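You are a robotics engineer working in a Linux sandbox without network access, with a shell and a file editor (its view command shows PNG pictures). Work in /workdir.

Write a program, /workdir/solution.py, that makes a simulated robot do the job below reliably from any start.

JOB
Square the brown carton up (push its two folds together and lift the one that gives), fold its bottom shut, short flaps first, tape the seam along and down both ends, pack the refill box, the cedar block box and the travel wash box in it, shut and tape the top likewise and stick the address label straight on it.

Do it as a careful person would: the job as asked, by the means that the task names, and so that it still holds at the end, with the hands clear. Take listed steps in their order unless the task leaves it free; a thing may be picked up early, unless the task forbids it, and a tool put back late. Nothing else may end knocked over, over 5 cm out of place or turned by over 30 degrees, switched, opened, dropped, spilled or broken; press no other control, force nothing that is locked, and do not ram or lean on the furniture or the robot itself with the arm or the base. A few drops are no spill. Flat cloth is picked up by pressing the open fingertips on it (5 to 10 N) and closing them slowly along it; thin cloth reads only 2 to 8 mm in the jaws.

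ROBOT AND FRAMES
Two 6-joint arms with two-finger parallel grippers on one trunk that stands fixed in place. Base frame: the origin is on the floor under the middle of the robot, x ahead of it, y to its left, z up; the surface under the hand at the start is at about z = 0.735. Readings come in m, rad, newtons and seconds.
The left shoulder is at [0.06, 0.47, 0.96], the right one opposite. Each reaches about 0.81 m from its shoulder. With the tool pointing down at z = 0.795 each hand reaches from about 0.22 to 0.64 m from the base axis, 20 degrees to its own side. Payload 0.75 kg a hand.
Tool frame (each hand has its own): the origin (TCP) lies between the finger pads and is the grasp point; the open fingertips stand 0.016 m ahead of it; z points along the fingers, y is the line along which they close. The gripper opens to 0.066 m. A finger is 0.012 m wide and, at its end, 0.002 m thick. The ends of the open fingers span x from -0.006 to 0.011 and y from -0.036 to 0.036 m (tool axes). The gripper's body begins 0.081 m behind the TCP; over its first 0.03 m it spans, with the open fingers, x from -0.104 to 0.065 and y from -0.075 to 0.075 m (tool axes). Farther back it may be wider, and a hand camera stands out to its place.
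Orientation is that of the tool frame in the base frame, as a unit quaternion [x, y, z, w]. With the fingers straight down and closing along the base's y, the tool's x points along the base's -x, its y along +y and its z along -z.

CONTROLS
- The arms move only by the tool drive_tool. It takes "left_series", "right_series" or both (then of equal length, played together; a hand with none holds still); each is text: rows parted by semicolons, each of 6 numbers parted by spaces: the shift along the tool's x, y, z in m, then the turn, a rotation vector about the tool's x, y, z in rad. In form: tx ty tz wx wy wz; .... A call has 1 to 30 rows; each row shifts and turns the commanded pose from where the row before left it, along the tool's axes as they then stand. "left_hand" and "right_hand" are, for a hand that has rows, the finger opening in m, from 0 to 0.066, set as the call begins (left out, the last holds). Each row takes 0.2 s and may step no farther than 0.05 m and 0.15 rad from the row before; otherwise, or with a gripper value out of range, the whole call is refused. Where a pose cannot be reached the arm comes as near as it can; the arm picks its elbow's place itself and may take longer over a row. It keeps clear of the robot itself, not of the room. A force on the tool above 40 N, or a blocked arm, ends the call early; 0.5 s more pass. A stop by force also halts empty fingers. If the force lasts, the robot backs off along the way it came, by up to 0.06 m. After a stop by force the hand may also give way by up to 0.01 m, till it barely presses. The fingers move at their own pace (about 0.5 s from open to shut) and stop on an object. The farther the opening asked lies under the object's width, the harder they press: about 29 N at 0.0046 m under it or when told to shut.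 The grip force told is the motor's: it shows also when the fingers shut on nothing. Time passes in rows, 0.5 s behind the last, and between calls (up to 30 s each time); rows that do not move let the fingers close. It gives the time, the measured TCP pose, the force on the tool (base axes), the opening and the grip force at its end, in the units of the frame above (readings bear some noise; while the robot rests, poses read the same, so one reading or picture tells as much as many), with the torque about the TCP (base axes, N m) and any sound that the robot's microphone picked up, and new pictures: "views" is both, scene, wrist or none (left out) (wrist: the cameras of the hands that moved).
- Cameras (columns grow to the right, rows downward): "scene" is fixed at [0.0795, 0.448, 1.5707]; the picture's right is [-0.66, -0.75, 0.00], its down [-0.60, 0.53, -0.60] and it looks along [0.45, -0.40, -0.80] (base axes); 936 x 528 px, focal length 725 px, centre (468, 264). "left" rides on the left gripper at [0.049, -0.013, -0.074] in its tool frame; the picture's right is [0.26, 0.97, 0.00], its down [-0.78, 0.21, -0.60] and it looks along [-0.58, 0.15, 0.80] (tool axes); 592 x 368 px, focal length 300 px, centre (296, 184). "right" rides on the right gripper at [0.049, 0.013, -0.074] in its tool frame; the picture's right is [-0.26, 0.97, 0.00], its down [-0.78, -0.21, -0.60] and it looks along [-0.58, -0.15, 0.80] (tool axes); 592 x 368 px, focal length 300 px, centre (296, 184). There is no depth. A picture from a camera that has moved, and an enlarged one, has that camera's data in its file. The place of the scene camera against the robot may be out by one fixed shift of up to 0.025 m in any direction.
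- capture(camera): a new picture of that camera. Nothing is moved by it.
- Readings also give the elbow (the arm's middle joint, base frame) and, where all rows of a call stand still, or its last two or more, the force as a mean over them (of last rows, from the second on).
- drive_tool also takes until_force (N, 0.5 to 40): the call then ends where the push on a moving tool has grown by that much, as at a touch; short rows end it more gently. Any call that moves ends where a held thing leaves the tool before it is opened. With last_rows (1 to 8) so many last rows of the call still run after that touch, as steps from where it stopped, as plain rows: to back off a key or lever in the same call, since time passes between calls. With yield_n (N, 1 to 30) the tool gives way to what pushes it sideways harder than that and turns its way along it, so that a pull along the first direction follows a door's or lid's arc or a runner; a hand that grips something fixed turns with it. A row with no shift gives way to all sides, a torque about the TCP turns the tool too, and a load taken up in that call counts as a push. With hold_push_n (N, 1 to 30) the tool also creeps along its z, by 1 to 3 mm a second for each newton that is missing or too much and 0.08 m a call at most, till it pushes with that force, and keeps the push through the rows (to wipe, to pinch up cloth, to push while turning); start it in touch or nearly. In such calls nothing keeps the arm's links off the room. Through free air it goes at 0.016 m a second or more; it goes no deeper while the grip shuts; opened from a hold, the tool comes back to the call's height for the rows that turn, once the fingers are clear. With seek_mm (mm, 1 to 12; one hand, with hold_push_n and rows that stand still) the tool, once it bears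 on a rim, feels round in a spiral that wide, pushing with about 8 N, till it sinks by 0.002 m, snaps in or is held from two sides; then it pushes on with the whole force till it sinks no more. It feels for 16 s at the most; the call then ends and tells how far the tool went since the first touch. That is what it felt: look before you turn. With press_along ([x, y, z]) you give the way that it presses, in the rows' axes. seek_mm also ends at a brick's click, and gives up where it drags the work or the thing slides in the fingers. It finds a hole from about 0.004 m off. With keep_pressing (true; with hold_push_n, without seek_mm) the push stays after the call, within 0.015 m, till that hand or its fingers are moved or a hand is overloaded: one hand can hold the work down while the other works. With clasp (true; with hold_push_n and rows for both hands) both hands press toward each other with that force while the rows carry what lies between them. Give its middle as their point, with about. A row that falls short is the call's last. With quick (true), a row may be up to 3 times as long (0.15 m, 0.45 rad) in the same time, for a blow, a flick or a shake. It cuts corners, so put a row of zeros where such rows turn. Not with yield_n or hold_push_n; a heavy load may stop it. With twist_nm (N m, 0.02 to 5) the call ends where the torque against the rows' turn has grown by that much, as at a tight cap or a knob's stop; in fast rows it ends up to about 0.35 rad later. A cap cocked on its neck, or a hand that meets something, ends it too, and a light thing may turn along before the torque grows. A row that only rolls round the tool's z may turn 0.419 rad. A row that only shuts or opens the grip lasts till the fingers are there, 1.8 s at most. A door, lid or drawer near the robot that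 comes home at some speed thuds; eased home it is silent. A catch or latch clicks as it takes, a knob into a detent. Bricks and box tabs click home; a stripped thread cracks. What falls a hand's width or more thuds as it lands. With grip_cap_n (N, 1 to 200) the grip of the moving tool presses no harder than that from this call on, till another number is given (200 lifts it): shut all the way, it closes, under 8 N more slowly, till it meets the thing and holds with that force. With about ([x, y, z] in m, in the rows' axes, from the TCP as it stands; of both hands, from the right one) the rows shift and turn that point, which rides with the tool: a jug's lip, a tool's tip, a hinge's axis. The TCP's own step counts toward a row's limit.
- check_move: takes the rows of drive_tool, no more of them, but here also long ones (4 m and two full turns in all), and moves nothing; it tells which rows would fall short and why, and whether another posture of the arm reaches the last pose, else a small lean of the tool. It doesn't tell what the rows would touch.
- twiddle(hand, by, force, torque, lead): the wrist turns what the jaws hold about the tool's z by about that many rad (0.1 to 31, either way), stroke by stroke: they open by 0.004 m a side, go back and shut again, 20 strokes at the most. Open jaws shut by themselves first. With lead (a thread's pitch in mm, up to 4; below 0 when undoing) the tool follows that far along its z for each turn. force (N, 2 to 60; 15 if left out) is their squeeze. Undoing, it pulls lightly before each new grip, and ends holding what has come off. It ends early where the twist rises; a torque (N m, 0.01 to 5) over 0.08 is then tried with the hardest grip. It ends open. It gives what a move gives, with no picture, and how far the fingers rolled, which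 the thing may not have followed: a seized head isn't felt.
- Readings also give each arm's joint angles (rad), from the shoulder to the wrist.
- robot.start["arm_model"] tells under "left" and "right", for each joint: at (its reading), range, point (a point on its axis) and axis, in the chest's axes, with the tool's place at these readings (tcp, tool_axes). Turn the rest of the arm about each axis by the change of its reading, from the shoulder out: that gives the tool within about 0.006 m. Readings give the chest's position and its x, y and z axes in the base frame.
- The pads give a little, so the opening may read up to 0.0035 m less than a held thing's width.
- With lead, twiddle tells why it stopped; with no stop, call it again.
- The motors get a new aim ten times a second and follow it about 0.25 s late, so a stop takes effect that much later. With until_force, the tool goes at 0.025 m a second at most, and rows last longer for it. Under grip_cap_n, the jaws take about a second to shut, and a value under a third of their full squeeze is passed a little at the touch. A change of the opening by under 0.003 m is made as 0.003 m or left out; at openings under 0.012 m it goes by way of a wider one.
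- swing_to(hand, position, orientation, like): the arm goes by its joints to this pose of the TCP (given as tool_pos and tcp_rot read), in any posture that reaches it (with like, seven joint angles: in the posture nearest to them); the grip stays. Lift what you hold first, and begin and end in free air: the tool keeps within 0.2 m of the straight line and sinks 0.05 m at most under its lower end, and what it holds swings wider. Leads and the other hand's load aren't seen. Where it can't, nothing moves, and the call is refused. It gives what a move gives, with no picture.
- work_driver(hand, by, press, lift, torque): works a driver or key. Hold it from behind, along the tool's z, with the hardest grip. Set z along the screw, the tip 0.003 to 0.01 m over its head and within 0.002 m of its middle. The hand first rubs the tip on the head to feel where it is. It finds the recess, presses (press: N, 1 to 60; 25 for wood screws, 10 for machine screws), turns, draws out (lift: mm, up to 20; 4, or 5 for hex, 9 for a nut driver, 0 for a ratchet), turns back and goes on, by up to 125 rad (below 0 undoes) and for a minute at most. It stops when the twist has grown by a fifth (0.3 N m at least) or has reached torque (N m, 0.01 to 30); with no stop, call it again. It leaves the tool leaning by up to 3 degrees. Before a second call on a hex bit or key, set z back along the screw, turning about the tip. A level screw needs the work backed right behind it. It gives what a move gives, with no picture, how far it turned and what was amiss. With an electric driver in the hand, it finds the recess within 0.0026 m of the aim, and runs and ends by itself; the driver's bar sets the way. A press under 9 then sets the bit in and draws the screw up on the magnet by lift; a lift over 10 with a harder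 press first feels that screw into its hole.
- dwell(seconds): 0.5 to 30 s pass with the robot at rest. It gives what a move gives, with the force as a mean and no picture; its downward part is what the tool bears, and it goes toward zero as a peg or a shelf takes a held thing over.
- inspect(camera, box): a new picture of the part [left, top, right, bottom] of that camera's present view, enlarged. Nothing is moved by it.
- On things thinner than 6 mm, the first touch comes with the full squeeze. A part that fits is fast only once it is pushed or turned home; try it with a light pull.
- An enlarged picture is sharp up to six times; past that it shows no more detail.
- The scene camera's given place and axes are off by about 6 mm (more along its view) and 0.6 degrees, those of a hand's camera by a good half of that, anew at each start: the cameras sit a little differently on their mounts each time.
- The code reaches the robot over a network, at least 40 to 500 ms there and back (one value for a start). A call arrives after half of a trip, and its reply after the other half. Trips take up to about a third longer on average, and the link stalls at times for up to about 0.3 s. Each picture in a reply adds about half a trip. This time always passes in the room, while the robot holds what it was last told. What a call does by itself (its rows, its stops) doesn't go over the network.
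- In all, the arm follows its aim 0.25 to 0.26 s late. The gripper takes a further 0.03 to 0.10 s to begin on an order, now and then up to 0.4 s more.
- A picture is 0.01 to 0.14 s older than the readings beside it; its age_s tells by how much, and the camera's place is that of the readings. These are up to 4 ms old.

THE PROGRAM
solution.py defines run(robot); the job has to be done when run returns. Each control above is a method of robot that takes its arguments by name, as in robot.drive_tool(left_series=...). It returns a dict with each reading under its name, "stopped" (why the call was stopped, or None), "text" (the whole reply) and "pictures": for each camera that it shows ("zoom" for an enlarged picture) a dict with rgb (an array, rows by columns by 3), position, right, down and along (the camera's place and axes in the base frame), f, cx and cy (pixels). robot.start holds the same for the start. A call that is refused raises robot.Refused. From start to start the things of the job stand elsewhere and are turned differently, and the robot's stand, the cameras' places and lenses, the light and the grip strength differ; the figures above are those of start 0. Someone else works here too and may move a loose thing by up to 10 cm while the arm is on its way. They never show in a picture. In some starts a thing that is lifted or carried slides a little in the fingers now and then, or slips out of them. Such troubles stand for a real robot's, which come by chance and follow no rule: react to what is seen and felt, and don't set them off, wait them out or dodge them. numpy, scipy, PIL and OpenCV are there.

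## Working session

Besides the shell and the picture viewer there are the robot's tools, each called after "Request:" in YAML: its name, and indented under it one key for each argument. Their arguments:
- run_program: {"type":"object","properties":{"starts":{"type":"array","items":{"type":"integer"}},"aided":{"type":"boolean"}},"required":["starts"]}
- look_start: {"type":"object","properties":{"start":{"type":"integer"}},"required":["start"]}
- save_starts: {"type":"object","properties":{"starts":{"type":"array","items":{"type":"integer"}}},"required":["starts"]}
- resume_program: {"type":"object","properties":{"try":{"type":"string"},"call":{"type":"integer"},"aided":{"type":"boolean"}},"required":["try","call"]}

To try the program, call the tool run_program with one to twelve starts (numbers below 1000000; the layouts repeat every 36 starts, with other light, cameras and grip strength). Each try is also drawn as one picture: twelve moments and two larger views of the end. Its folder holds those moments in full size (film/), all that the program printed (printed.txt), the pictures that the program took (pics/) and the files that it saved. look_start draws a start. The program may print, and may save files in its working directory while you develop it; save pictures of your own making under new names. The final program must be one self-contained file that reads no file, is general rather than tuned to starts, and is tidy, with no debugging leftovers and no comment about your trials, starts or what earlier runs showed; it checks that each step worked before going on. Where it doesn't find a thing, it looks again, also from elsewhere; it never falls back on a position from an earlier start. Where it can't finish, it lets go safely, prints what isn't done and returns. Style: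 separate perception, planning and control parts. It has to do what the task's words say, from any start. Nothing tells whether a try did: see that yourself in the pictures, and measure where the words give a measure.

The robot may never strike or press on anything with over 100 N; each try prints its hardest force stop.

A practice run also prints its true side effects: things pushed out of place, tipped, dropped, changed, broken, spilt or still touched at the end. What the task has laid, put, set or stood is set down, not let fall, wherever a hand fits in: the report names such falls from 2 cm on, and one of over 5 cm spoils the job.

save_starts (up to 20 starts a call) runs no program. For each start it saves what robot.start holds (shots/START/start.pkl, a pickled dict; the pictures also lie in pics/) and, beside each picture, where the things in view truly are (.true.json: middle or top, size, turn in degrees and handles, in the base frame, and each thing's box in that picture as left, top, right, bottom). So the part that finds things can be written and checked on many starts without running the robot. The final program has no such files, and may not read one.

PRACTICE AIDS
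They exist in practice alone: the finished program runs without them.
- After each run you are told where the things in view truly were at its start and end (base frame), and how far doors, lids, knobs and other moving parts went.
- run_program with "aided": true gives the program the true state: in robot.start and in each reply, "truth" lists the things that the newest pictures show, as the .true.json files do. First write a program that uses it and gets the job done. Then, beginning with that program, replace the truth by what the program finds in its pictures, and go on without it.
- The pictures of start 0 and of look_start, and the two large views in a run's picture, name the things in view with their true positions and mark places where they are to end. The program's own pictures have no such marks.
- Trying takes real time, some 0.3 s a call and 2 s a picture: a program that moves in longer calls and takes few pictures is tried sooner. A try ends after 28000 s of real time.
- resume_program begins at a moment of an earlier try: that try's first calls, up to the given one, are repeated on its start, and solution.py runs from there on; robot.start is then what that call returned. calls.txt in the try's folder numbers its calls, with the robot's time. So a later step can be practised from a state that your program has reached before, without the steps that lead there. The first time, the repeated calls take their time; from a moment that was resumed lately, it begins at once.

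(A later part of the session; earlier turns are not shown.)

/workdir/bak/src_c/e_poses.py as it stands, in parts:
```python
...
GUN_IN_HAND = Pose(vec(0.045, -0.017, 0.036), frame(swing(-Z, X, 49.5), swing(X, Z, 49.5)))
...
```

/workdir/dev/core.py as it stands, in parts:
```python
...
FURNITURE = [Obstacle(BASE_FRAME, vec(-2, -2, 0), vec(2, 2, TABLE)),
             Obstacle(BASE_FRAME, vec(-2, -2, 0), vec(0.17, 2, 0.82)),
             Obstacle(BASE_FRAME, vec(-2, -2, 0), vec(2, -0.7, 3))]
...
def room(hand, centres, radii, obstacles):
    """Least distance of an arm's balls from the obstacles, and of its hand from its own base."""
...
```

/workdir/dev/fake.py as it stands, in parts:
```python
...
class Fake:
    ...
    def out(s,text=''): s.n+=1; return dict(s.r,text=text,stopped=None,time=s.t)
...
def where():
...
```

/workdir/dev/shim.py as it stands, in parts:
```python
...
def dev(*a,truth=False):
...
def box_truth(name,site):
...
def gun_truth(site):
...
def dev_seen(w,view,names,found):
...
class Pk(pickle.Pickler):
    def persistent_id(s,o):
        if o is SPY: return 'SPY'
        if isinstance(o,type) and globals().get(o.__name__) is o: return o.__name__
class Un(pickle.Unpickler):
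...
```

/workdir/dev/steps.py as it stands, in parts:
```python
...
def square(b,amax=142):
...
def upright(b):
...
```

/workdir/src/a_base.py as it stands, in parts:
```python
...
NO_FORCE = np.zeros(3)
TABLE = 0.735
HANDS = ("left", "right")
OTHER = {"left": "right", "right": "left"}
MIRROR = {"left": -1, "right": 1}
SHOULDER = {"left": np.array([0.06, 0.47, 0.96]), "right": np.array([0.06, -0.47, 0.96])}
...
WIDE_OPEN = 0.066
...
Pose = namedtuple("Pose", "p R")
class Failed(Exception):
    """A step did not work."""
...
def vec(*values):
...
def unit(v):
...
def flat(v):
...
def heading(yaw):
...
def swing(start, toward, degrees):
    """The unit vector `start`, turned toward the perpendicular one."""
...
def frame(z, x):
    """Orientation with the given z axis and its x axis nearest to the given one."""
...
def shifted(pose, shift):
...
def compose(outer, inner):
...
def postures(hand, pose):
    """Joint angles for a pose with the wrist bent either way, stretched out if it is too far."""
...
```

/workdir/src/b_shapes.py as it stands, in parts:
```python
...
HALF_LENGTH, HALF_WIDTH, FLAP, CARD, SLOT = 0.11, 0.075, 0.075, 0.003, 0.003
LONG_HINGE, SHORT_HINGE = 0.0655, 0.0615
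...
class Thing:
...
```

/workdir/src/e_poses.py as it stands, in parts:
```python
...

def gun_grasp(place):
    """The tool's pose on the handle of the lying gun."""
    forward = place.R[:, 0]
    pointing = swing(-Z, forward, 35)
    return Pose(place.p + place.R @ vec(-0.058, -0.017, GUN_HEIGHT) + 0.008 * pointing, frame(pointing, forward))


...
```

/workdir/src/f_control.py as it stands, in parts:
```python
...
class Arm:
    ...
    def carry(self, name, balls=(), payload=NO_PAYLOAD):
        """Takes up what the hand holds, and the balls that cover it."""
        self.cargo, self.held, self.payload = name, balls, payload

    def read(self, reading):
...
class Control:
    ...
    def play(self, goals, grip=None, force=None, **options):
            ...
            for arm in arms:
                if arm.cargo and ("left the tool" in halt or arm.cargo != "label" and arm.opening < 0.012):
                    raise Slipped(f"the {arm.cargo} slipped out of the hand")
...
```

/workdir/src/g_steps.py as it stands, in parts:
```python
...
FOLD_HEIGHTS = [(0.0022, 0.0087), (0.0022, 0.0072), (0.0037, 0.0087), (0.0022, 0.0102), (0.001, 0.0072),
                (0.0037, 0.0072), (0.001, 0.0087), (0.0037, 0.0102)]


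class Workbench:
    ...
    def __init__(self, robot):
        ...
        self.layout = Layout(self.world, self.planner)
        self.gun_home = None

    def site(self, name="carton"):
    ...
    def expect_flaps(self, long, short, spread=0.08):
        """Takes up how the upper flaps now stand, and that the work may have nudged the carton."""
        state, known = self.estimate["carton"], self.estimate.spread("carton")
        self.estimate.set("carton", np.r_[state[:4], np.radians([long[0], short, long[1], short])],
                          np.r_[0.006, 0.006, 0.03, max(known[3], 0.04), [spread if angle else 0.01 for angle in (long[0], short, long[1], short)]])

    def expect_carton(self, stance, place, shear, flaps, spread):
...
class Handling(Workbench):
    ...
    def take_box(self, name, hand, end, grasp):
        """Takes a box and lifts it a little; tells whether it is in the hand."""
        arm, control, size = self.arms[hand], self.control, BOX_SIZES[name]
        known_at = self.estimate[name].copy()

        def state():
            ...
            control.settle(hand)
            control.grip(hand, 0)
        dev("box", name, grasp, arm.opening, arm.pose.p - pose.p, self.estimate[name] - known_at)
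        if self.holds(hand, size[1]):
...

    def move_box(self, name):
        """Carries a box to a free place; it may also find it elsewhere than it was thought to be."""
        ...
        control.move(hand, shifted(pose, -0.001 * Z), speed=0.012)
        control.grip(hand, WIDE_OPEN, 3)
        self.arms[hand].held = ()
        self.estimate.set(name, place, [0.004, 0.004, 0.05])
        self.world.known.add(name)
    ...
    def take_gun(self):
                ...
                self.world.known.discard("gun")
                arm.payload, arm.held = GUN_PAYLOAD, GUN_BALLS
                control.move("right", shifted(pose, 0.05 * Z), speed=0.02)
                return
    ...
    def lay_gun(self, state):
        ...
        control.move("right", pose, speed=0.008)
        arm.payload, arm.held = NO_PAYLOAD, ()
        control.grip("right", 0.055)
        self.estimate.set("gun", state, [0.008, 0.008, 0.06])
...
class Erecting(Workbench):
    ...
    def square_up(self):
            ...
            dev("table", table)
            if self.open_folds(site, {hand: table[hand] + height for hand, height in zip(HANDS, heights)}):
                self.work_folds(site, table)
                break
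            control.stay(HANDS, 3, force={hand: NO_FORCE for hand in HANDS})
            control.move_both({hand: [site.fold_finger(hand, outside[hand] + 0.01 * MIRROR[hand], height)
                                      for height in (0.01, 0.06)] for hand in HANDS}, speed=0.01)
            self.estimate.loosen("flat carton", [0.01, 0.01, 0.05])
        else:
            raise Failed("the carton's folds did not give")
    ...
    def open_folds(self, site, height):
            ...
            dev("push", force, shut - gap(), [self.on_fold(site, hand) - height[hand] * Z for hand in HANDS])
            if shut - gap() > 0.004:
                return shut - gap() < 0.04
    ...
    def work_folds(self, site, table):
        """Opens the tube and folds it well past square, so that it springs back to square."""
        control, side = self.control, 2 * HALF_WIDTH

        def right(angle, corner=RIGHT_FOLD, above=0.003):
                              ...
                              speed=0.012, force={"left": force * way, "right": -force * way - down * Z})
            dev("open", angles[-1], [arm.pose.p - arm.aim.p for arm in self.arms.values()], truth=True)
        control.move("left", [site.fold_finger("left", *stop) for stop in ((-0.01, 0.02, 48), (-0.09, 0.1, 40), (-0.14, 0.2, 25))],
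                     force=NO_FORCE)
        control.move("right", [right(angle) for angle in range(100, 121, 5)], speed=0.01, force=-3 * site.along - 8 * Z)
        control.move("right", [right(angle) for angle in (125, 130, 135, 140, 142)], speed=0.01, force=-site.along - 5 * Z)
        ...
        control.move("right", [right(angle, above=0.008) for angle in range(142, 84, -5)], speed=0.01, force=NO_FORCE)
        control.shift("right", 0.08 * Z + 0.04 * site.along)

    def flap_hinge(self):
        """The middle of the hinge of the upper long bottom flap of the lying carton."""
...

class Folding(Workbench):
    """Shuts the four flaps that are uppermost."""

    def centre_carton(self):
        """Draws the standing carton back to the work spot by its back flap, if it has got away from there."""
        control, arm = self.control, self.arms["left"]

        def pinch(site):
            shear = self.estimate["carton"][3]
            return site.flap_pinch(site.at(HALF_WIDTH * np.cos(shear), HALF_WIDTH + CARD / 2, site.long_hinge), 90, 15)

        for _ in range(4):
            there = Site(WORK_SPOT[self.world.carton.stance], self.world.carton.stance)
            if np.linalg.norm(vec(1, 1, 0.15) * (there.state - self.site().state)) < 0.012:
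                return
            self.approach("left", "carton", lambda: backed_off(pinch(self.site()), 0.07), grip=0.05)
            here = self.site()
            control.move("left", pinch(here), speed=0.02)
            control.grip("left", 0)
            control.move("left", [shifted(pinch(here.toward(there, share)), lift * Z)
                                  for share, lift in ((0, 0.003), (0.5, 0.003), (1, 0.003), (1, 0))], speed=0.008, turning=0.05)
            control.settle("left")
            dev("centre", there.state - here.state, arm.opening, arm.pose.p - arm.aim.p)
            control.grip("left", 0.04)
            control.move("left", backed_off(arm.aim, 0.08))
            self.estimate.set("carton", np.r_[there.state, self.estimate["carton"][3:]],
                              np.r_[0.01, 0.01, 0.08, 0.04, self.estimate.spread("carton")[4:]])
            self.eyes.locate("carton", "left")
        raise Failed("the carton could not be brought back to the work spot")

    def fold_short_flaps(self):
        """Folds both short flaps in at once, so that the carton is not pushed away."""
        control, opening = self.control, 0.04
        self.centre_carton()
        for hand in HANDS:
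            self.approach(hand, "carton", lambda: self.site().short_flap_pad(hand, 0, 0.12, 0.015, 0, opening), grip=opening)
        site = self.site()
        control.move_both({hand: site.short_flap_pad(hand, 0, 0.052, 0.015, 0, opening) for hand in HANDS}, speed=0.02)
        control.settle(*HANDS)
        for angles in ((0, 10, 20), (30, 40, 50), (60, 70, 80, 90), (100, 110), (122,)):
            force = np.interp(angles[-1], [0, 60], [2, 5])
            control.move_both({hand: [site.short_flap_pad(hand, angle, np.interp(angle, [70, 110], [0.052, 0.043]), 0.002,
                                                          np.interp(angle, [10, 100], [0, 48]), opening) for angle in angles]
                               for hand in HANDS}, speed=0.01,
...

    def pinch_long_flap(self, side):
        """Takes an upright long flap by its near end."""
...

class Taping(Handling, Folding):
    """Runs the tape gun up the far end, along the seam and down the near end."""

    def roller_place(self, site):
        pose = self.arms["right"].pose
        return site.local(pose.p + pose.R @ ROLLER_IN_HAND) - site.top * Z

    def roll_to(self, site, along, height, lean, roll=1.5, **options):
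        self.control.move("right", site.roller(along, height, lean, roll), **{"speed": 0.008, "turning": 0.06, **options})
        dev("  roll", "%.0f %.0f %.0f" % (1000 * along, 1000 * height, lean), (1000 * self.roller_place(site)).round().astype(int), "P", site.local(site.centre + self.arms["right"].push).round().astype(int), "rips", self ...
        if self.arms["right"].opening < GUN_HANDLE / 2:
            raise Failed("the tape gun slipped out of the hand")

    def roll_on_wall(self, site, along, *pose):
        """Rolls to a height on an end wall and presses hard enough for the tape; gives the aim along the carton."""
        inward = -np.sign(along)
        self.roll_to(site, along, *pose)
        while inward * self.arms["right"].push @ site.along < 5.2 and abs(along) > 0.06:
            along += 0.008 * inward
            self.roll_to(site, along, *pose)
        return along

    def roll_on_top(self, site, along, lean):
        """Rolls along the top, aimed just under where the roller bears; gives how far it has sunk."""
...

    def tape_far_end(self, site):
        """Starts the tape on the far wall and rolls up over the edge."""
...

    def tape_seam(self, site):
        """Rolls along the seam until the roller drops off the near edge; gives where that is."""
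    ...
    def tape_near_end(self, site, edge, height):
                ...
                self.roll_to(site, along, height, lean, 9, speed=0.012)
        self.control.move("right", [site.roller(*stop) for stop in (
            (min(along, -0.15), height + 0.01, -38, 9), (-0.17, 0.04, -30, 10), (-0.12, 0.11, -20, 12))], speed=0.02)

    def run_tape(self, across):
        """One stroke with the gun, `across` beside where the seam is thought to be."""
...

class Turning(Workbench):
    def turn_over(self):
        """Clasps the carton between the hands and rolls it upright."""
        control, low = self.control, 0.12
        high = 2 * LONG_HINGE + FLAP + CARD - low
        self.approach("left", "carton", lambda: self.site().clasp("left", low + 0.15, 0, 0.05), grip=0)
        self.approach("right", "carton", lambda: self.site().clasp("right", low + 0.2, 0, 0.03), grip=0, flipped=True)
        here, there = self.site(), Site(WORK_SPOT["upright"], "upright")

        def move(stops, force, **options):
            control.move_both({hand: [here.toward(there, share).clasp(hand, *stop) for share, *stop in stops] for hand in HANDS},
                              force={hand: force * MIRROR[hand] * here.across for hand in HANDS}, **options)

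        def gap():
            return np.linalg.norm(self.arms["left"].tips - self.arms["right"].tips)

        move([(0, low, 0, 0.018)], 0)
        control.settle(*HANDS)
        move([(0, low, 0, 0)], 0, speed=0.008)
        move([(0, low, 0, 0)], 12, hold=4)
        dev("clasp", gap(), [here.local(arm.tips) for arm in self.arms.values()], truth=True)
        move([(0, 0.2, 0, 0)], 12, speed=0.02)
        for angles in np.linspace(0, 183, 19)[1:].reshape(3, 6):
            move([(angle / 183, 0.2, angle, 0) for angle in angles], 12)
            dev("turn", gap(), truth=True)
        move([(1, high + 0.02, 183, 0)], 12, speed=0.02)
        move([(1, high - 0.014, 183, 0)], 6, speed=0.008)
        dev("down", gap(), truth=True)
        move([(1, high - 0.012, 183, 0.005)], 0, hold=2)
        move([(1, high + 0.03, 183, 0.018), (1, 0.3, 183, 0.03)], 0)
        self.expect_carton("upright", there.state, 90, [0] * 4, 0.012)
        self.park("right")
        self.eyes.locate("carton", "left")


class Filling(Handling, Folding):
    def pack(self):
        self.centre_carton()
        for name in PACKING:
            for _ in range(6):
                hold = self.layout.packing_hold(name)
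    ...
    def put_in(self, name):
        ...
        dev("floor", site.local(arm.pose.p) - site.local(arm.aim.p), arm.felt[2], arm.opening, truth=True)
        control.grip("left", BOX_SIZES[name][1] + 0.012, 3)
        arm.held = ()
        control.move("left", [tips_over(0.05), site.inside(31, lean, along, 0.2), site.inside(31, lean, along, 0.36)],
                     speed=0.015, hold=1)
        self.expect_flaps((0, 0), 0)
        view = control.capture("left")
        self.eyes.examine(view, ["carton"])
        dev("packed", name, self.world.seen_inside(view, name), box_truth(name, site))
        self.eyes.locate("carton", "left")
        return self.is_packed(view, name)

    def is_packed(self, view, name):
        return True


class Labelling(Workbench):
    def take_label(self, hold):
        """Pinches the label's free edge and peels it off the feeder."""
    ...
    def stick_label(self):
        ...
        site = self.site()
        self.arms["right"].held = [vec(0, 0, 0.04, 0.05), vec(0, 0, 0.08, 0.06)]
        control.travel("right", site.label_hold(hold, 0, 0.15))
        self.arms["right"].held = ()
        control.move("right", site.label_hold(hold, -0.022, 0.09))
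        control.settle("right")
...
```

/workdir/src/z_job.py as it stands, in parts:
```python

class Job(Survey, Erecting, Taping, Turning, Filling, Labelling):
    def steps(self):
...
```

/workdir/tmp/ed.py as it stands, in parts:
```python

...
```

```bash
cd /workdir && python3 - <<'E'
exec(open('/workdir/tmp/ed.py').read())
sub('f_control.py','''        self.cargo, self.held, self.payload = name, balls, payload
''','''        self.cargo, self.held, self.payload, self.width = name, balls, payload, self.opening
''')
sub('f_control.py','''arm.cargo != "label" and arm.opening < 0.012''','''arm.opening < arm.width - 0.012''')
sub('e_poses.py','''def gun_grasp(place):
    """The tool's pose on the handle of the lying gun."""
    forward = place.R[:, 0]
    pointing = swing(-Z, forward, 35)
    return Pose(place.p + place.R @ vec(-0.058, -0.017, GUN_HEIGHT) + 0.008 * pointing, frame(pointing, forward))
''','''def gun_grasp(place, lean=35):
    """The tool's pose on the handle of the lying gun."""
    forward = place.R[:, 0]
    pointing = swing(-Z, forward, lean)
    return Pose(place.p + place.R @ vec(-0.058, -0.017, GUN_HEIGHT) + 0.008 * pointing, frame(pointing, forward))
''')
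# ---- boxes
sub('g_steps.py','''        arm, control, size = self.arms[hand], self.control, BOX_SIZES[name]
        known_at = self.estimate[name].copy()
''','''        arm, control, size = self.arms[hand], self.control, BOX_SIZES[name]
''')
swap('g_steps.py','''            control.grip(hand, 0)
        dev("box"''','''    def move_box(''','''            control.grip(hand, 0, 8, GENTLE_GRIP)
        dev("box", name, grasp, arm.opening, arm.squeeze, arm.pose.p - pose.p)
        if not any(self.holds(hand, width) for width in size[1:]):
            control.grip(hand, WIDE_OPEN)
            control.move(hand, shifted(pose, 0.07 * Z))
            self.estimate.loosen(name, [0.015, 0.015, 0.3])
            self.eyes.locate(name, hand)
            return False
        middle, forward = vec(*state()[:2], TABLE + size[2] / 2), heading(state()[2])
        arm.carry(name, [np.r_[(middle + side * (size[0] / 2 - 0.025) * forward - pose.p) @ pose.R, 0.033]
                         for side in (-1, 0, 1)])
        self.world.known.discard(name)
        control.move(hand, shifted(pose, 0.06 * Z), speed=0.015)
        return True

''')
sub('g_steps.py','''        control.grip(hand, WIDE_OPEN, 3)
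        self.arms[hand].held = ()
''','''        self.arms[hand].carry(None)
        control.grip(hand, WIDE_OPEN, 3)
''')
sub('g_steps.py','''                (0.0037, 0.0072), (0.001, 0.0087), (0.0037, 0.0102)]
''','''                (0.0037, 0.0072), (0.001, 0.0087), (0.0037, 0.0102)]
GENTLE_GRIP = 14
''')
# ---- gun
sub('g_steps.py','''                arm.payload, arm.held = GUN_PAYLOAD, GUN_BALLS
''','''                arm.carry("tape gun", GUN_BALLS, GUN_PAYLOAD)
''')
sub('g_steps.py','''        arm.payload, arm.held = NO_PAYLOAD, ()
''','''        arm.carry(None)
''')
# ---- squaring
sub('g_steps.py','if shut - gap() > 0.004:','if shut - gap() > 0.0022:')
swap('g_steps.py','''            if self.open_folds(site, {hand''','''            control.stay(HANDS, 3, force''','''            if (self.open_folds(site, {hand: table[hand] + height for hand, height in zip(HANDS, heights)})
                    and self.work_folds(site, table)):
                break
''')
sub('g_steps.py','''            control.move_both({hand: [site.fold_finger(hand, outside[hand] + 0.01 * MIRROR[hand], height)
                                      for height in (0.01, 0.06)] for hand in HANDS}, speed=0.01)
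            self.estimate.loosen("flat carton", [0.01, 0.01, 0.05])
''','''            control.move_both({hand: [site.fold_finger(hand, outside[hand] + 0.01 * MIRROR[hand], height)
                                      for height in (self.on_fold(site, hand)[2], 0.1)] for hand in HANDS}, speed=0.01)
            self.estimate.loosen("flat carton", [0.02, 0.02, 0.08])
''')
sub('g_steps.py','''        """Opens the tube and folds it well past square, so that it springs back to square."""
        control, side = self.control, 2 * HALF_WIDTH
''','''        """Opens the tube and folds it well past square, so that it springs back to square; tells whether it did."""
        control, left, side = self.control, self.arms["left"], 2 * HALF_WIDTH
''')
sub('g_steps.py','''            dev("open", angles[-1], [arm.pose.p - arm.aim.p for arm in self.arms.values()], truth=True)
''','''            dev("open", angles[-1], [arm.pose.p - arm.aim.p for arm in self.arms.values()], truth=True)
            if (left.pose.p - left.aim.p) @ site.along > 0.011:
                return False
''')
sub('g_steps.py','''        control.shift("right", 0.08 * Z + 0.04 * site.along)
''','''        control.shift("right", 0.08 * Z + 0.04 * site.along)
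        return True
''')
# ---- long flaps
swap('g_steps.py','''    def pinch_long_flap(self, side):''','''class Taping(''','''    def flap_angle(self, side):
        """How far the front (-1) or the back (1) long flap is folded in."""
        return max(np.degrees(self.estimate["carton"][5 + side]), 0)

    def look_along_seam(self, hand):
        """A picture of the carton's top and of the end wall on the hand's side, in which both long flaps stand out."""
        site, end = self.site(), MIRROR[hand]
        points = np.vstack([site.area((-0.03 * end, 0.113 * end), (-0.07, 0.07)) + site.top * Z,
                            site.area((0.113 * end,), (-0.06, 0.06)) + (site.top - 0.06) * Z])
        return self.eyes.look(hand, points, distance=0.26, side=swing(end * site.along, Z, 45))

    def pinch_long_flap(self, side):
        """Takes a long flap by its near end."""
        control, arm = self.control, self.arms["left"]

        def pinch():
            return self.site().end_pinch(side, self.flap_angle(side))

        for _ in range(3):
            self.approach("left", "carton", lambda: shifted(backed_off(pinch(), 0.06), 0.01 * Z), grip=0.04)
            control.move("left", [backed_off(pinch(), 0.035), pinch()], speed=0.02)
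            control.grip("left", 0)
            dev("end pinch", side, self.flap_angle(side), arm.opening, arm.pose.p - arm.aim.p)
            if self.holds("left", CARD):
                return
            control.grip("left", 0.04)
            control.move("left", backed_off(arm.aim, 0.06))
            self.estimate.loosen("carton", [0.01, 0.01, 0.05, 0.05, 0.2, 0, 0.2, 0])
            self.eyes.locate("carton", "left")
        raise Failed("a long flap could not be taken")

    def crease_long_flap(self, side):
        """The left hand bends a long flap and the right one presses it flat; it then stays half shut."""
        control, left, right = self.control, self.arms["left"], self.arms["right"]
        self.approach("right", "carton", lambda: self.site().long_flap_press(side, 70, 0.1), grip=0)
        self.pinch_long_flap(side)
        site = self.site()
        most = max(angle for angle in range(50, 75, 2) if angle == 50 or room(
            "left", *arm_balls("left", postures("left", site.end_pinch(side, angle))[0], 0), FURNITURE) > 0.008)
        control.move("left", [site.end_pinch(side, angle) for angle in np.linspace(self.flap_angle(side), most, 8)],
                     turning=0.08)
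        control.move("right", site.long_flap_press(side, most, 0.02))
        control.settle("right")
        inward = swing(-side * site.across, -Z, most)
        control.move("right", site.long_flap_press(side, most), speed=0.01, force=4 * inward)
        dev("crease", most, left.opening, left.pose.p - left.aim.p, right.pose.p - right.aim.p, truth=True)
        control.grip("left", 0.03, 2)
        loose = shifted(left.aim, -0.01 * inward)
        control.move("left", [loose, shifted(backed_off(loose, 0.03), 0.005 * Z), shifted(backed_off(loose, 0.055), 0.03 * Z)],
                     speed=0.02)
        dev("let go", truth=True)
        control.move("right", site.long_flap_press(side, 90), speed=0.005, force=-11 * Z, hold=8)
        dev("flat", site.local(right.tips) - site.top * Z, truth=True)
        control.move("right", [site.long_flap_press(side, angle, 0.003) for angle in (75, 55)], speed=0.008, force=NO_FORCE)
        control.move("right", site.long_flap_press(side, 70, 0.1))
        self.expect_flaps([50 if flap == side else self.flap_angle(flap) for flap in (-1, 1)], 91, 0.12)
        dev("rest", truth=True)

    def fold_long_flaps(self):
        """Creases the long flaps until both stay half shut, from where one hand can press them down together."""
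        self.centre_carton()
        for _ in range(3):
            sides = [side for side in (-1, 1) if self.flap_angle(side) < 45]
            if not sides:
                return
            for side in sides:
                self.crease_long_flap(side)
            self.eyes.locate("carton", "right")
            self.park("right")
            self.approach("left", "carton", lambda: self.site().astride_seam(-0.01, 0, 0.08, 25), grip=0.055)
        raise Failed("the long flaps do not stay half shut")

    def hold_long_flaps(self, joined):
        """Presses both long flaps shut with the left hand; they are half shut unless tape has joined them."""
        control = self.control
        self.approach("left", "carton", lambda: self.site().astride_seam(-0.01, 0, 0.08, 25), grip=0.055)
        site = self.site()
        control.move("left", site.astride_seam(-0.01, 0, 0.05, 25))
        control.settle("left")
        control.move("left", site.astride_seam(-0.01, 0, 0.001, 25), speed=0.006, force=-20 * Z, hold=2)
        self.expect_flaps((89, 89), 91, 0.02)
        view = control.capture("left")
        self.eyes.examine(view, ["carton"])
        self.eyes.examine(self.eyes.zoom(self.world.corners("carton")), ["carton"])
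        dev("held", site.local(self.arms["left"].tips) - site.top * Z, site.local(self.site().centre), truth=True)
        if not (joined or self.world.seam_is_shut(view)) or np.linalg.norm(self.site().centre - site.centre) > 0.013:
            raise Failed("the long flaps did not go down together")


''')
sub('g_steps.py','''        state, known = self.estimate["carton"], self.estimate.spread("carton")
        self.estimate.set("carton", np.r_[state[:4], np.radians([long[0], short, long[1], short])],
                          np.r_[0.006, 0.006, 0.03, max(known[3], 0.04), [spread if angle else 0.01 for angle in (long[0], short, long[1], short)]])
''','''        flaps = np.radians([long[0], short, long[1], short])
        shear_spread = max(self.estimate.spread("carton")[3], 0.04)
        self.estimate.set("carton", np.r_[self.estimate["carton"][:4], flaps],
                          np.r_[0.006, 0.006, 0.03, shear_spread, np.where(flaps > 0.1, spread, 0.02)])
''')
# ---- centring
swap('g_steps.py','''    def centre_carton(self):''','''    def fold_short_flaps(''','''    def centre_carton(self):
        """Brings the standing carton back to the work spot, if it has got away from there."""
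        for _ in range(4):
            there = Site(WORK_SPOT[self.world.carton.stance], self.world.carton.stance)
            if np.linalg.norm(vec(1, 1, 0.15) * (there.state - self.site().state)) < 0.012:
                return
            dev("centre", there.state - self.site().state)
            if self.flap_angle(1) < 15:
                self.draw_by_flap(there)
            else:
                self.carry_between_hands(there)
            self.estimate.set("carton", np.r_[there.state, self.estimate["carton"][3:]],
                              np.r_[0.01, 0.01, 0.08, 0.04, self.estimate.spread("carton")[4:]])
            self.eyes.locate("carton", "left")
        raise Failed("the carton could not be brought back to the work spot")

    def draw_by_flap(self, there):
        """Slides the carton by its upright back flap."""
        control, arm = self.control, self.arms["left"]

        def pinch(site):
            shear = self.estimate["carton"][3]
            return site.flap_pinch(site.at(HALF_WIDTH * np.cos(shear), HALF_WIDTH + CARD / 2, site.long_hinge), 90, 15)

        self.approach("left", "carton", lambda: backed_off(pinch(self.site()), 0.07), grip=0.05)
        here = self.site()
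        control.move("left", pinch(here), speed=0.02)
        control.grip("left", 0)
        control.move("left", [shifted(pinch(here.toward(there, share)), lift * Z)
                              for share, lift in ((0, 0.003), (0.5, 0.003), (1, 0.003), (1, 0))], speed=0.008, turning=0.05)
        control.settle("left")
        control.grip("left", 0.04)
        control.move("left", backed_off(arm.aim, 0.08))

    def carry_between_hands(self, there):
        height = there.top - 0.025
        here = self.clasp_carton(height)
        self.move_clasp(here, there, [(0, height + 0.006, 0, 0), (1, height + 0.006, 0, 0), (1, height, 0, 0)], 8, speed=0.008)
        self.release_clasp(here, there, height, 0)

''')
sub('g_steps.py','class Folding(Workbench):','class Folding(Turning):')
swap('g_steps.py','''class Turning(Workbench):''','''class Filling(''','')
sub('g_steps.py','''class Folding(Turning):''','''class Turning(Workbench):
    """Moving the standing carton between the shut fingers of both hands."""

    def move_clasp(self, here, there, stops, force, **options):
        """Each stop is the share of the way from here to there, the height, the turn and the fingers' gap."""
        paths = {hand: [here.toward(there, share).clasp(hand, *stop) for share, *stop in stops] for hand in HANDS}
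        inward = here.toward(there, stops[-1][0]).across
        self.control.move_both(paths, force={hand: force * MIRROR[hand] * inward for hand in HANDS}, **options)

    def clasp_carton(self, height):
        self.approach("left", "carton", lambda: self.site().clasp("left", self.site().top + 0.06, 0, 0.05), grip=0)
        self.approach("right", "carton", lambda: self.site().clasp("right", self.site().top + 0.11, 0, 0.03), grip=0,
                      flipped=True)
        here = self.site()
        self.move_clasp(here, here, [(0, height, 0, 0.018)], 0)
        self.control.settle(*HANDS)
        self.move_clasp(here, here, [(0, height, 0, 0)], 0, speed=0.008)
        self.move_clasp(here, here, [(0, height, 0, 0)], 12, hold=4)
        dev("clasp", [here.local(arm.tips) for arm in self.arms.values()], truth=True)
        return here

    def release_clasp(self, here, there, height, turned):
        self.move_clasp(here, there, [(1, height + 0.002, turned, 0.005)], 0, hold=2)
        self.move_clasp(here, there, [(1, height + 0.044, turned, 0.018), (1, 0.3, turned, 0.03)], 0)
        self.world.known.discard("carton")
        self.control.shift("right", 0.05 * Z - 0.03 * there.across)
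        self.world.known.add("carton")

    def turn_over(self):
        """Clasps the carton between the hands and rolls it upright."""
        low = 0.12
        high = 2 * LONG_HINGE + FLAP + CARD - low
        here, there = self.clasp_carton(low), Site(WORK_SPOT["upright"], "upright")
        self.move_clasp(here, there, [(0, 0.2, 0, 0)], 12, speed=0.02)
        for angles in np.linspace(0, 183, 19)[1:].reshape(3, 6):
            self.move_clasp(here, there, [(angle / 183, 0.2, angle, 0) for angle in angles], 12)
            dev("turn", np.linalg.norm(self.arms["left"].tips - self.arms["right"].tips), truth=True)
        self.move_clasp(here, there, [(1, high + 0.02, 183, 0)], 12, speed=0.02)
        self.move_clasp(here, there, [(1, high - 0.014, 183, 0)], 6, speed=0.008)
        dev("down", truth=True)
        self.expect_carton("upright", there.state, 90, [0] * 4, 0.012)
        self.release_clasp(here, there, high - 0.014, 183)
        self.eyes.locate("carton", "left")


class Folding(Turning):''')
sub('g_steps.py','''        self.world.known.discard("carton")
        self.control.shift("right", 0.05 * Z - 0.03 * there.across)
        self.world.known.add("carton")
''','''        self.estimate.set("carton", np.r_[there.state, self.estimate["carton"][3:]],
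                          np.r_[0.012, 0.012, 0.07, self.estimate.spread("carton")[3:]])
        self.park("right")
''')
sub('z_job.py','class Job(Survey, Erecting, Taping, Turning, Filling, Labelling):','class Job(Survey, Erecting, Taping, Filling, Labelling):')
# ---- taping
swap('g_steps.py','''    def roller_place(self, site):''','''    def roll_on_top(''','''    def roller_place(self, site):
        gun = compose(self.arms["right"].pose, self.gun_in_hand)
        return site.local(gun.p + gun.R @ GUN_ROLLER) - site.top * Z

    def roll_to(self, site, along, height, lean, roll=1.5, **options):
        self.control.move("right", site.roller(self.gun_in_hand, along, height, lean, roll),
                          **{"speed": 0.008, "turning": 0.06, **options})
        dev("  roll", "%.0f %.0f %.0f" % (1000 * along, 1000 * height, lean), (1000 * self.roller_place(site)).round().astype(int), "P", site.local(site.centre + self.arms["right"].push).round().astype(int), "rips", self.control.sounds.count("rip"), gun_truth(site))

    def roll_on_wall(self, site, along, *pose):
        """Rolls to a height on an end wall and presses hard enough for the tape; gives the aim along the carton."""
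        inward = -np.sign(along)
        self.roll_to(site, along, *pose)
        while inward * self.arms["right"].push @ site.along < 5.2 and abs(along) > 0.06:
            along += 0.008 * inward
            self.roll_to(site, along, *pose)
        return along

''')
swap('g_steps.py','''    def tape_far_end(self, site):''','''    def tape_seam(''','''    def fetch_gun(self):
        """Takes the gun, lets it sag to its stop in the jaws, and shows it to the left hand's camera."""
        control, arm, site = self.control, self.arms["right"], self.site()
        self.take_gun()
        control.shift("right", 0.04 * Z)
        control.grip("right", 0, 5, GENTLE_GRIP)
        control.grip("right", 0, 3)
        control.shift("right", 0.16 * Z - 0.04 * Y)
        control.travel("right", site.roller(GUN_IN_HAND, 0.165, 0.05, 18, 3))
        self.estimate.set("held gun", 0, HeldGun.SPREAD)
        gun, sightings = compose(arm.pose, GUN_IN_HAND), 0
        points = np.vstack([gun.p + block(vec(0.18, 0.08, 0.1), 0.07 * X) @ gun.R.T,
                            site.area((0.05,), (-0.075, 0.075)) + site.top * Z])
        for slew in (0, 40, 15, 55):
            view = self.eyes.look("left", points, distance=0.27, side=swing(swing(-site.along, site.across, slew), Z, 25))
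            self.eyes.examine(view, ["carton"])
            sightings += self.world.find_held_gun(view, arm.pose)
            dev_seen(self.world, view, ["held gun"], ["held gun"])
            dev("held gun", sightings, self.estimate["held gun"], self.estimate.spread("held gun"))
            if sightings == 2:
                break
        self.gun_in_hand = self.world.things["held gun"].in_hand(self.estimate["held gun"])

    def tape_far_end(self, site):
        """Starts the tape on the far wall and rolls up over the edge."""
        self.roll_to(site, 0.155, 0.045, 18, 3)
        self.control.settle("right")
        self.roll_to(site, 0.15, -0.03, 32, speed=0.02)
        along = 0.094
        for height in (-0.03, -0.018, -0.006):
            along = self.roll_on_wall(site, along, height, 39)
        for height in np.arange(0.002, 0.06, 0.005):
            self.roll_to(site, along, height, 39)
            if height > 0.01 and self.roller_place(site)[0] < along + 0.01:
                break
        self.roll_to(site, 0.08, height, 14)

''')
sub('g_steps.py','''        self.control.move("right", [site.roller(*stop) for stop in (''','''        self.control.move("right", [site.roller(self.gun_in_hand, *stop) for stop in (''')
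swap('g_steps.py','''    def run_tape(self, across):''','''class Filling(''','''    def run_tape(self):
        """One stroke with the gun, which is then laid back."""
        control, site = self.control, self.site()
        control.sounds.clear()
        self.tape_far_end(site)
        self.tape_near_end(site, *self.tape_seam(site))
        dev("tape", control.sounds.count("rip"), control.sounds.count("snap"), truth=True)
        self.lift_left_hand()
        control.shift("left", 0.07 * Z + 0.08 * unit(flat(SHOULDER["left"] - site.centre)))
        self.put_gun_back()

    def put_gun_back(self):
        place = self.layout.gun_place(self.gun_home, self.world.carton.stance)
        self.control.travel("right", shifted(gun_grasp(self.world.things["gun"].pose(place)), 0.22 * Z - 0.03 * Y))
        self.lay_gun(place)

    def taped_spots(self):
        """Looks at the carton from both ends, and tells for each spot of the seam and the ends whether tape shows."""
        taped = np.zeros(len(TAPE_SPOTS), bool)
        for hand in 2 * HANDS[::-1]:
            self.park(OTHER[hand])
            self.expect_flaps((80, 80), 91, 0.3)
            self.eyes.locate("carton", hand)
            view = self.look_along_seam(hand)
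            self.expect_flaps((80, 80), 91, 0.3)
            self.eyes.examine(view, ["carton"])
            contrast = self.world.tape_contrast(view)
            dev("taped", self.flap_angle(-1), self.flap_angle(1), [int(1000 * contrast.get(spot, -0.009)) for spot in range(13)])
            taped[[spot for spot in contrast if contrast[spot] > 0.06]] = True
            if taped.all():
                break
        return taped

    def tape(self):
        joined = False
        for _ in range(4):
            self.centre_carton()
            self.fetch_gun()
            self.hold_long_flaps(joined)
            self.run_tape()
            taped = self.taped_spots()
            joined = taped[1:-1].sum() > 4
            self.expect_flaps(*(((90, 90), 91, 0.02) if joined else ((54, 54), 91, 0.15)))
            if taped.all():
                return
            self.eyes.locate("carton", "left")
        raise Failed("the tape does not stick all along the seam")


''')
sub('g_steps.py','''        self.gun_home = None
''','''        self.gun_home, self.gun_in_hand = None, GUN_IN_HAND
''')
# ---- packing
sub('g_steps.py','''        control.grip("left", BOX_SIZES[name][1] + 0.012, 3)
        arm.held = ()
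''','''        arm.carry(None)
        control.grip("left", arm.opening + 0.013, 3)
''')
swap('g_steps.py','''        self.expect_flaps((0, 0), 0)
        view = control.capture("left")''','''class Labelling(''','''        self.expect_flaps((0, 0), 0)
        self.eyes.locate("carton", "left")
        return self.is_packed(name)

    def is_packed(self, name):
        site = self.site()
        view = self.eyes.look("left", site.area((-0.09, 0.09), (-0.05, 0.05)) + 0.1 * Z, distance=0.26, side=Z)
        self.eyes.examine(view, ["carton"])
        dev("packed", name, self.world.seen_inside(view, name), box_truth(name, site))
        return True


''')
sub('g_steps.py','''        self.arms["right"].held = [vec(0, 0, 0.04, 0.05), vec(0, 0, 0.08, 0.06)]
''','''        self.arms["right"].carry("label", [vec(0, 0, 0.04, 0.05), vec(0, 0, 0.08, 0.06)])
''')
sub('g_steps.py','''        self.arms["right"].held = ()
''','''        self.arms["right"].carry(None)
''')
E
cat > tmp/t_stroke.py <<'E'
def test(job,steps):
    def f():
        for a in job.arms.values(): a.carry(None)
        job.world.things['held gun']=HeldGun()
        job.lift_left_hand(); job.control.shift('left',0.06*Z); job.expect_flaps((50,50),91,0.1)
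        job.tape()
    steps[6]=('stroke',f)
    return steps
E
sed -i 's/^        if isinstance(o,type) and globals().get(o.__name__) is o: return o.__name__/&/' dev/shim.py
python3 build.py dev resume=086_start5:5,086_start26:5,086_start12:5,086_start30:5 n=1 gun=1 test=tmp/t_stroke.py; cat dev/fake.py | head -80
```

```text
resume 086_start5 call 306
resume 086_start26 call 260
resume 086_start12 call 294
resume 086_start30 call 288
built 2588 lines
"""kinematic dry run with faked senses: python3 dev/fake.py START..."""
import sys,pickle,time,traceback; sys.path.insert(0,'/workdir'); import build; exec(build.source())
T=pickle.load(open('/workdir/tmp/truth0.pkl','rb'))
TN={'flat carton':'brown carton','leaflet':'carton leaflet','gun':'red tape gun','label':'address label'}
DEF={'gun':[.38,-.45,-1.2],'leaflet':[.76,0,-1.57],'refill box':[.35,.42,0],'cedar block box':[.56,.44,0]}
class Fake:
    class Refused(Exception): pass
    def __init__(s,n):
        s.start=pickle.load(open(f'/workdir/shots/{n}/start.pkl','rb')); s.r=dict(s.start); s.t=0; s.n=0; s.bad={}
        s.P={h:Pose(np.array(s.r[h+'_tool_pos']),Rotation.from_quat(s.r[h+'_tcp_rot']).as_matrix()) for h in HANDS}
    def put(s,h,P,near=None):
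        s.P[h]=P; q=nearest_posture(h,P,np.delete(s.r[h+'_joint angles'] if near is None else near,2))
        s.r[h+'_tool_pos']=P.p.tolist(); s.r[h+'_tcp_rot']=Rotation.from_matrix(P.R).as_quat().tolist(); s.r[h+'_joint angles']=np.insert(q,2,0).tolist()
    def out(s,text=''): s.n+=1; return dict(s.r,text=text,stopped=None,time=s.t)
    def swing_to(s,hand,position,orientation,like): s.put(hand,Pose(np.array(position),Rotation.from_quat(orientation).as_matrix()),like); s.t+=1.6; return s.out()
    def drive_tool(s,**k):
        for h in HANDS:
            if h+'_series' in k:
                rows=[np.array(r.split(),float) for r in k[h+'_series'].split(';')]; assert len(rows)<=30
                for r in rows:
                    assert np.linalg.norm(r[:3])<=0.05 and np.linalg.norm(r[3:])<=0.15
                    P=s.P[h]; s.put(h,Pose(P.p+P.R@r[:3],P.R@turn(r[3:])))
            if h+'_hand' in k: s.r[h+'_grip_width']=max(k[h+'_hand'],0.003)
        s.t+=0.2*len(rows)+0.5; return s.out('heard: rip, rip, snap')
    def dwell(s,seconds): return s.out()
def where():
    return '/'.join(f.name for f in traceback.extract_stack() if f.name not in('<module>','where','note','play','move','move_both','stay','shift','grip','<lambda>','dry'))[-40:]
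def dry(n):
    F=Fake(n); job=Job(F); w=job.world
    for k in REGIONS:
        t=T[n].get(TN.get(k,k)); w.estimate.set(k,[*t['centre'][:2],np.radians(t['yaw']+90*(k=='label'))] if t and 'centre' in t else DEF[k],[.002]*3); w.known.add(k)
    w.sought=set()
    Control.view=Control.capture=lambda *a: None; World.find_fingers=lambda *a: True; Eyes.zoom=lambda *a: None
    Eyes.examine=lambda s,v,names: set(names); Control.touch_down=Control.settle=lambda *a,**k: None
    Handling.holds=lambda *a: True
    World.seen_inside=lambda *a: 1
    if not hasattr(Taping,'_rp'):
        Taping._rp=Taping.roller_place
        def rp(s,site):
            r=s._rp(site); return r+vec(0.02*(r[2]<0.028 and r[0]>0.09),0,0.02*(-0.113<r[0]<0))
        Taping.roller_place=rp
    for nm in ('is_packed','has_label'):
        setattr(Job,nm,lambda *a: True)
    if not hasattr(Erecting,'_of'): Erecting._of=Erecting.open_folds; Control._play=Control.play
    Erecting.open_folds=lambda s,*a: s._of(*a) or True
    Control.command_for=None; Arm.command_for=lambda s,g,w,f: tool_pose(s.hand,g)
    def note(key,v):
        key=(where(),key); F.bad[key]=min(F.bad.get(key,9),v)
    def play(s,goals,*a,**k):
        for h,qs in goals.items():
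            Q=np.vstack([s.arms[h].goal]+list(qs)); P=tool_pose(h,Q); o=s.arms[OTHER[h]]
            m=min(joint_margin(q) for q in Q[1:])
            if m<0.05: note(h[0]+' joint',m)
            r=np.linalg.norm(chain(h,Q[1:])[1]-SHOULDER[h],axis=1).max()
            if r>0.597: note(h[0]+' reach',-r)
            if np.abs(np.diff(Q,axis=0)).max()>0.45: note(h[0]+' jump',-np.abs(np.diff(Q,axis=0)).max())
            c,rad=arm_balls(h,Q[1:],s.arms[h].opening,s.arms[h].held); Qo=np.array(goals[o.hand]) if o.hand in goals else o.goal[None]; c2,r2=arm_balls(o.hand,Qo,o.opening)
            d=(np.linalg.norm(c[:,:,None]-c2[:,None],axis=-1)-rad[:,None]-r2).min()
            if d<0.02: note('arms',d)
            d=room(h,c,rad,FURNITURE[1:]).min()
            if d<0.01: note(h[0]+' platform',d)
            ob=[x for x in s.planner.obstacles(['carton','flat carton'])[3:]]
            d=room(h,c,rad,ob).min()
            if d<0.005 and not any(x in where() for x in('_box','_gun','take_label','dab')): note(h[0]+' thing',d)
        return s._play(goals,*a,**k)
    Control.play=play
    t=time.time()
    for name,step in job.steps():
        try: step()
        except Failed as e: print(n,'FAILED',name,e,where()); break
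    print(n,'calls',F.n,'t',int(F.t),'cpu',int(time.time()-t),'; '.join(f'{a} {b} {v:.3f}' for (a,b),v in F.bad.items()))
for n in (map(int,sys.argv[1:]) if len(sys.argv)>1 else range(36)): dry(n)
```

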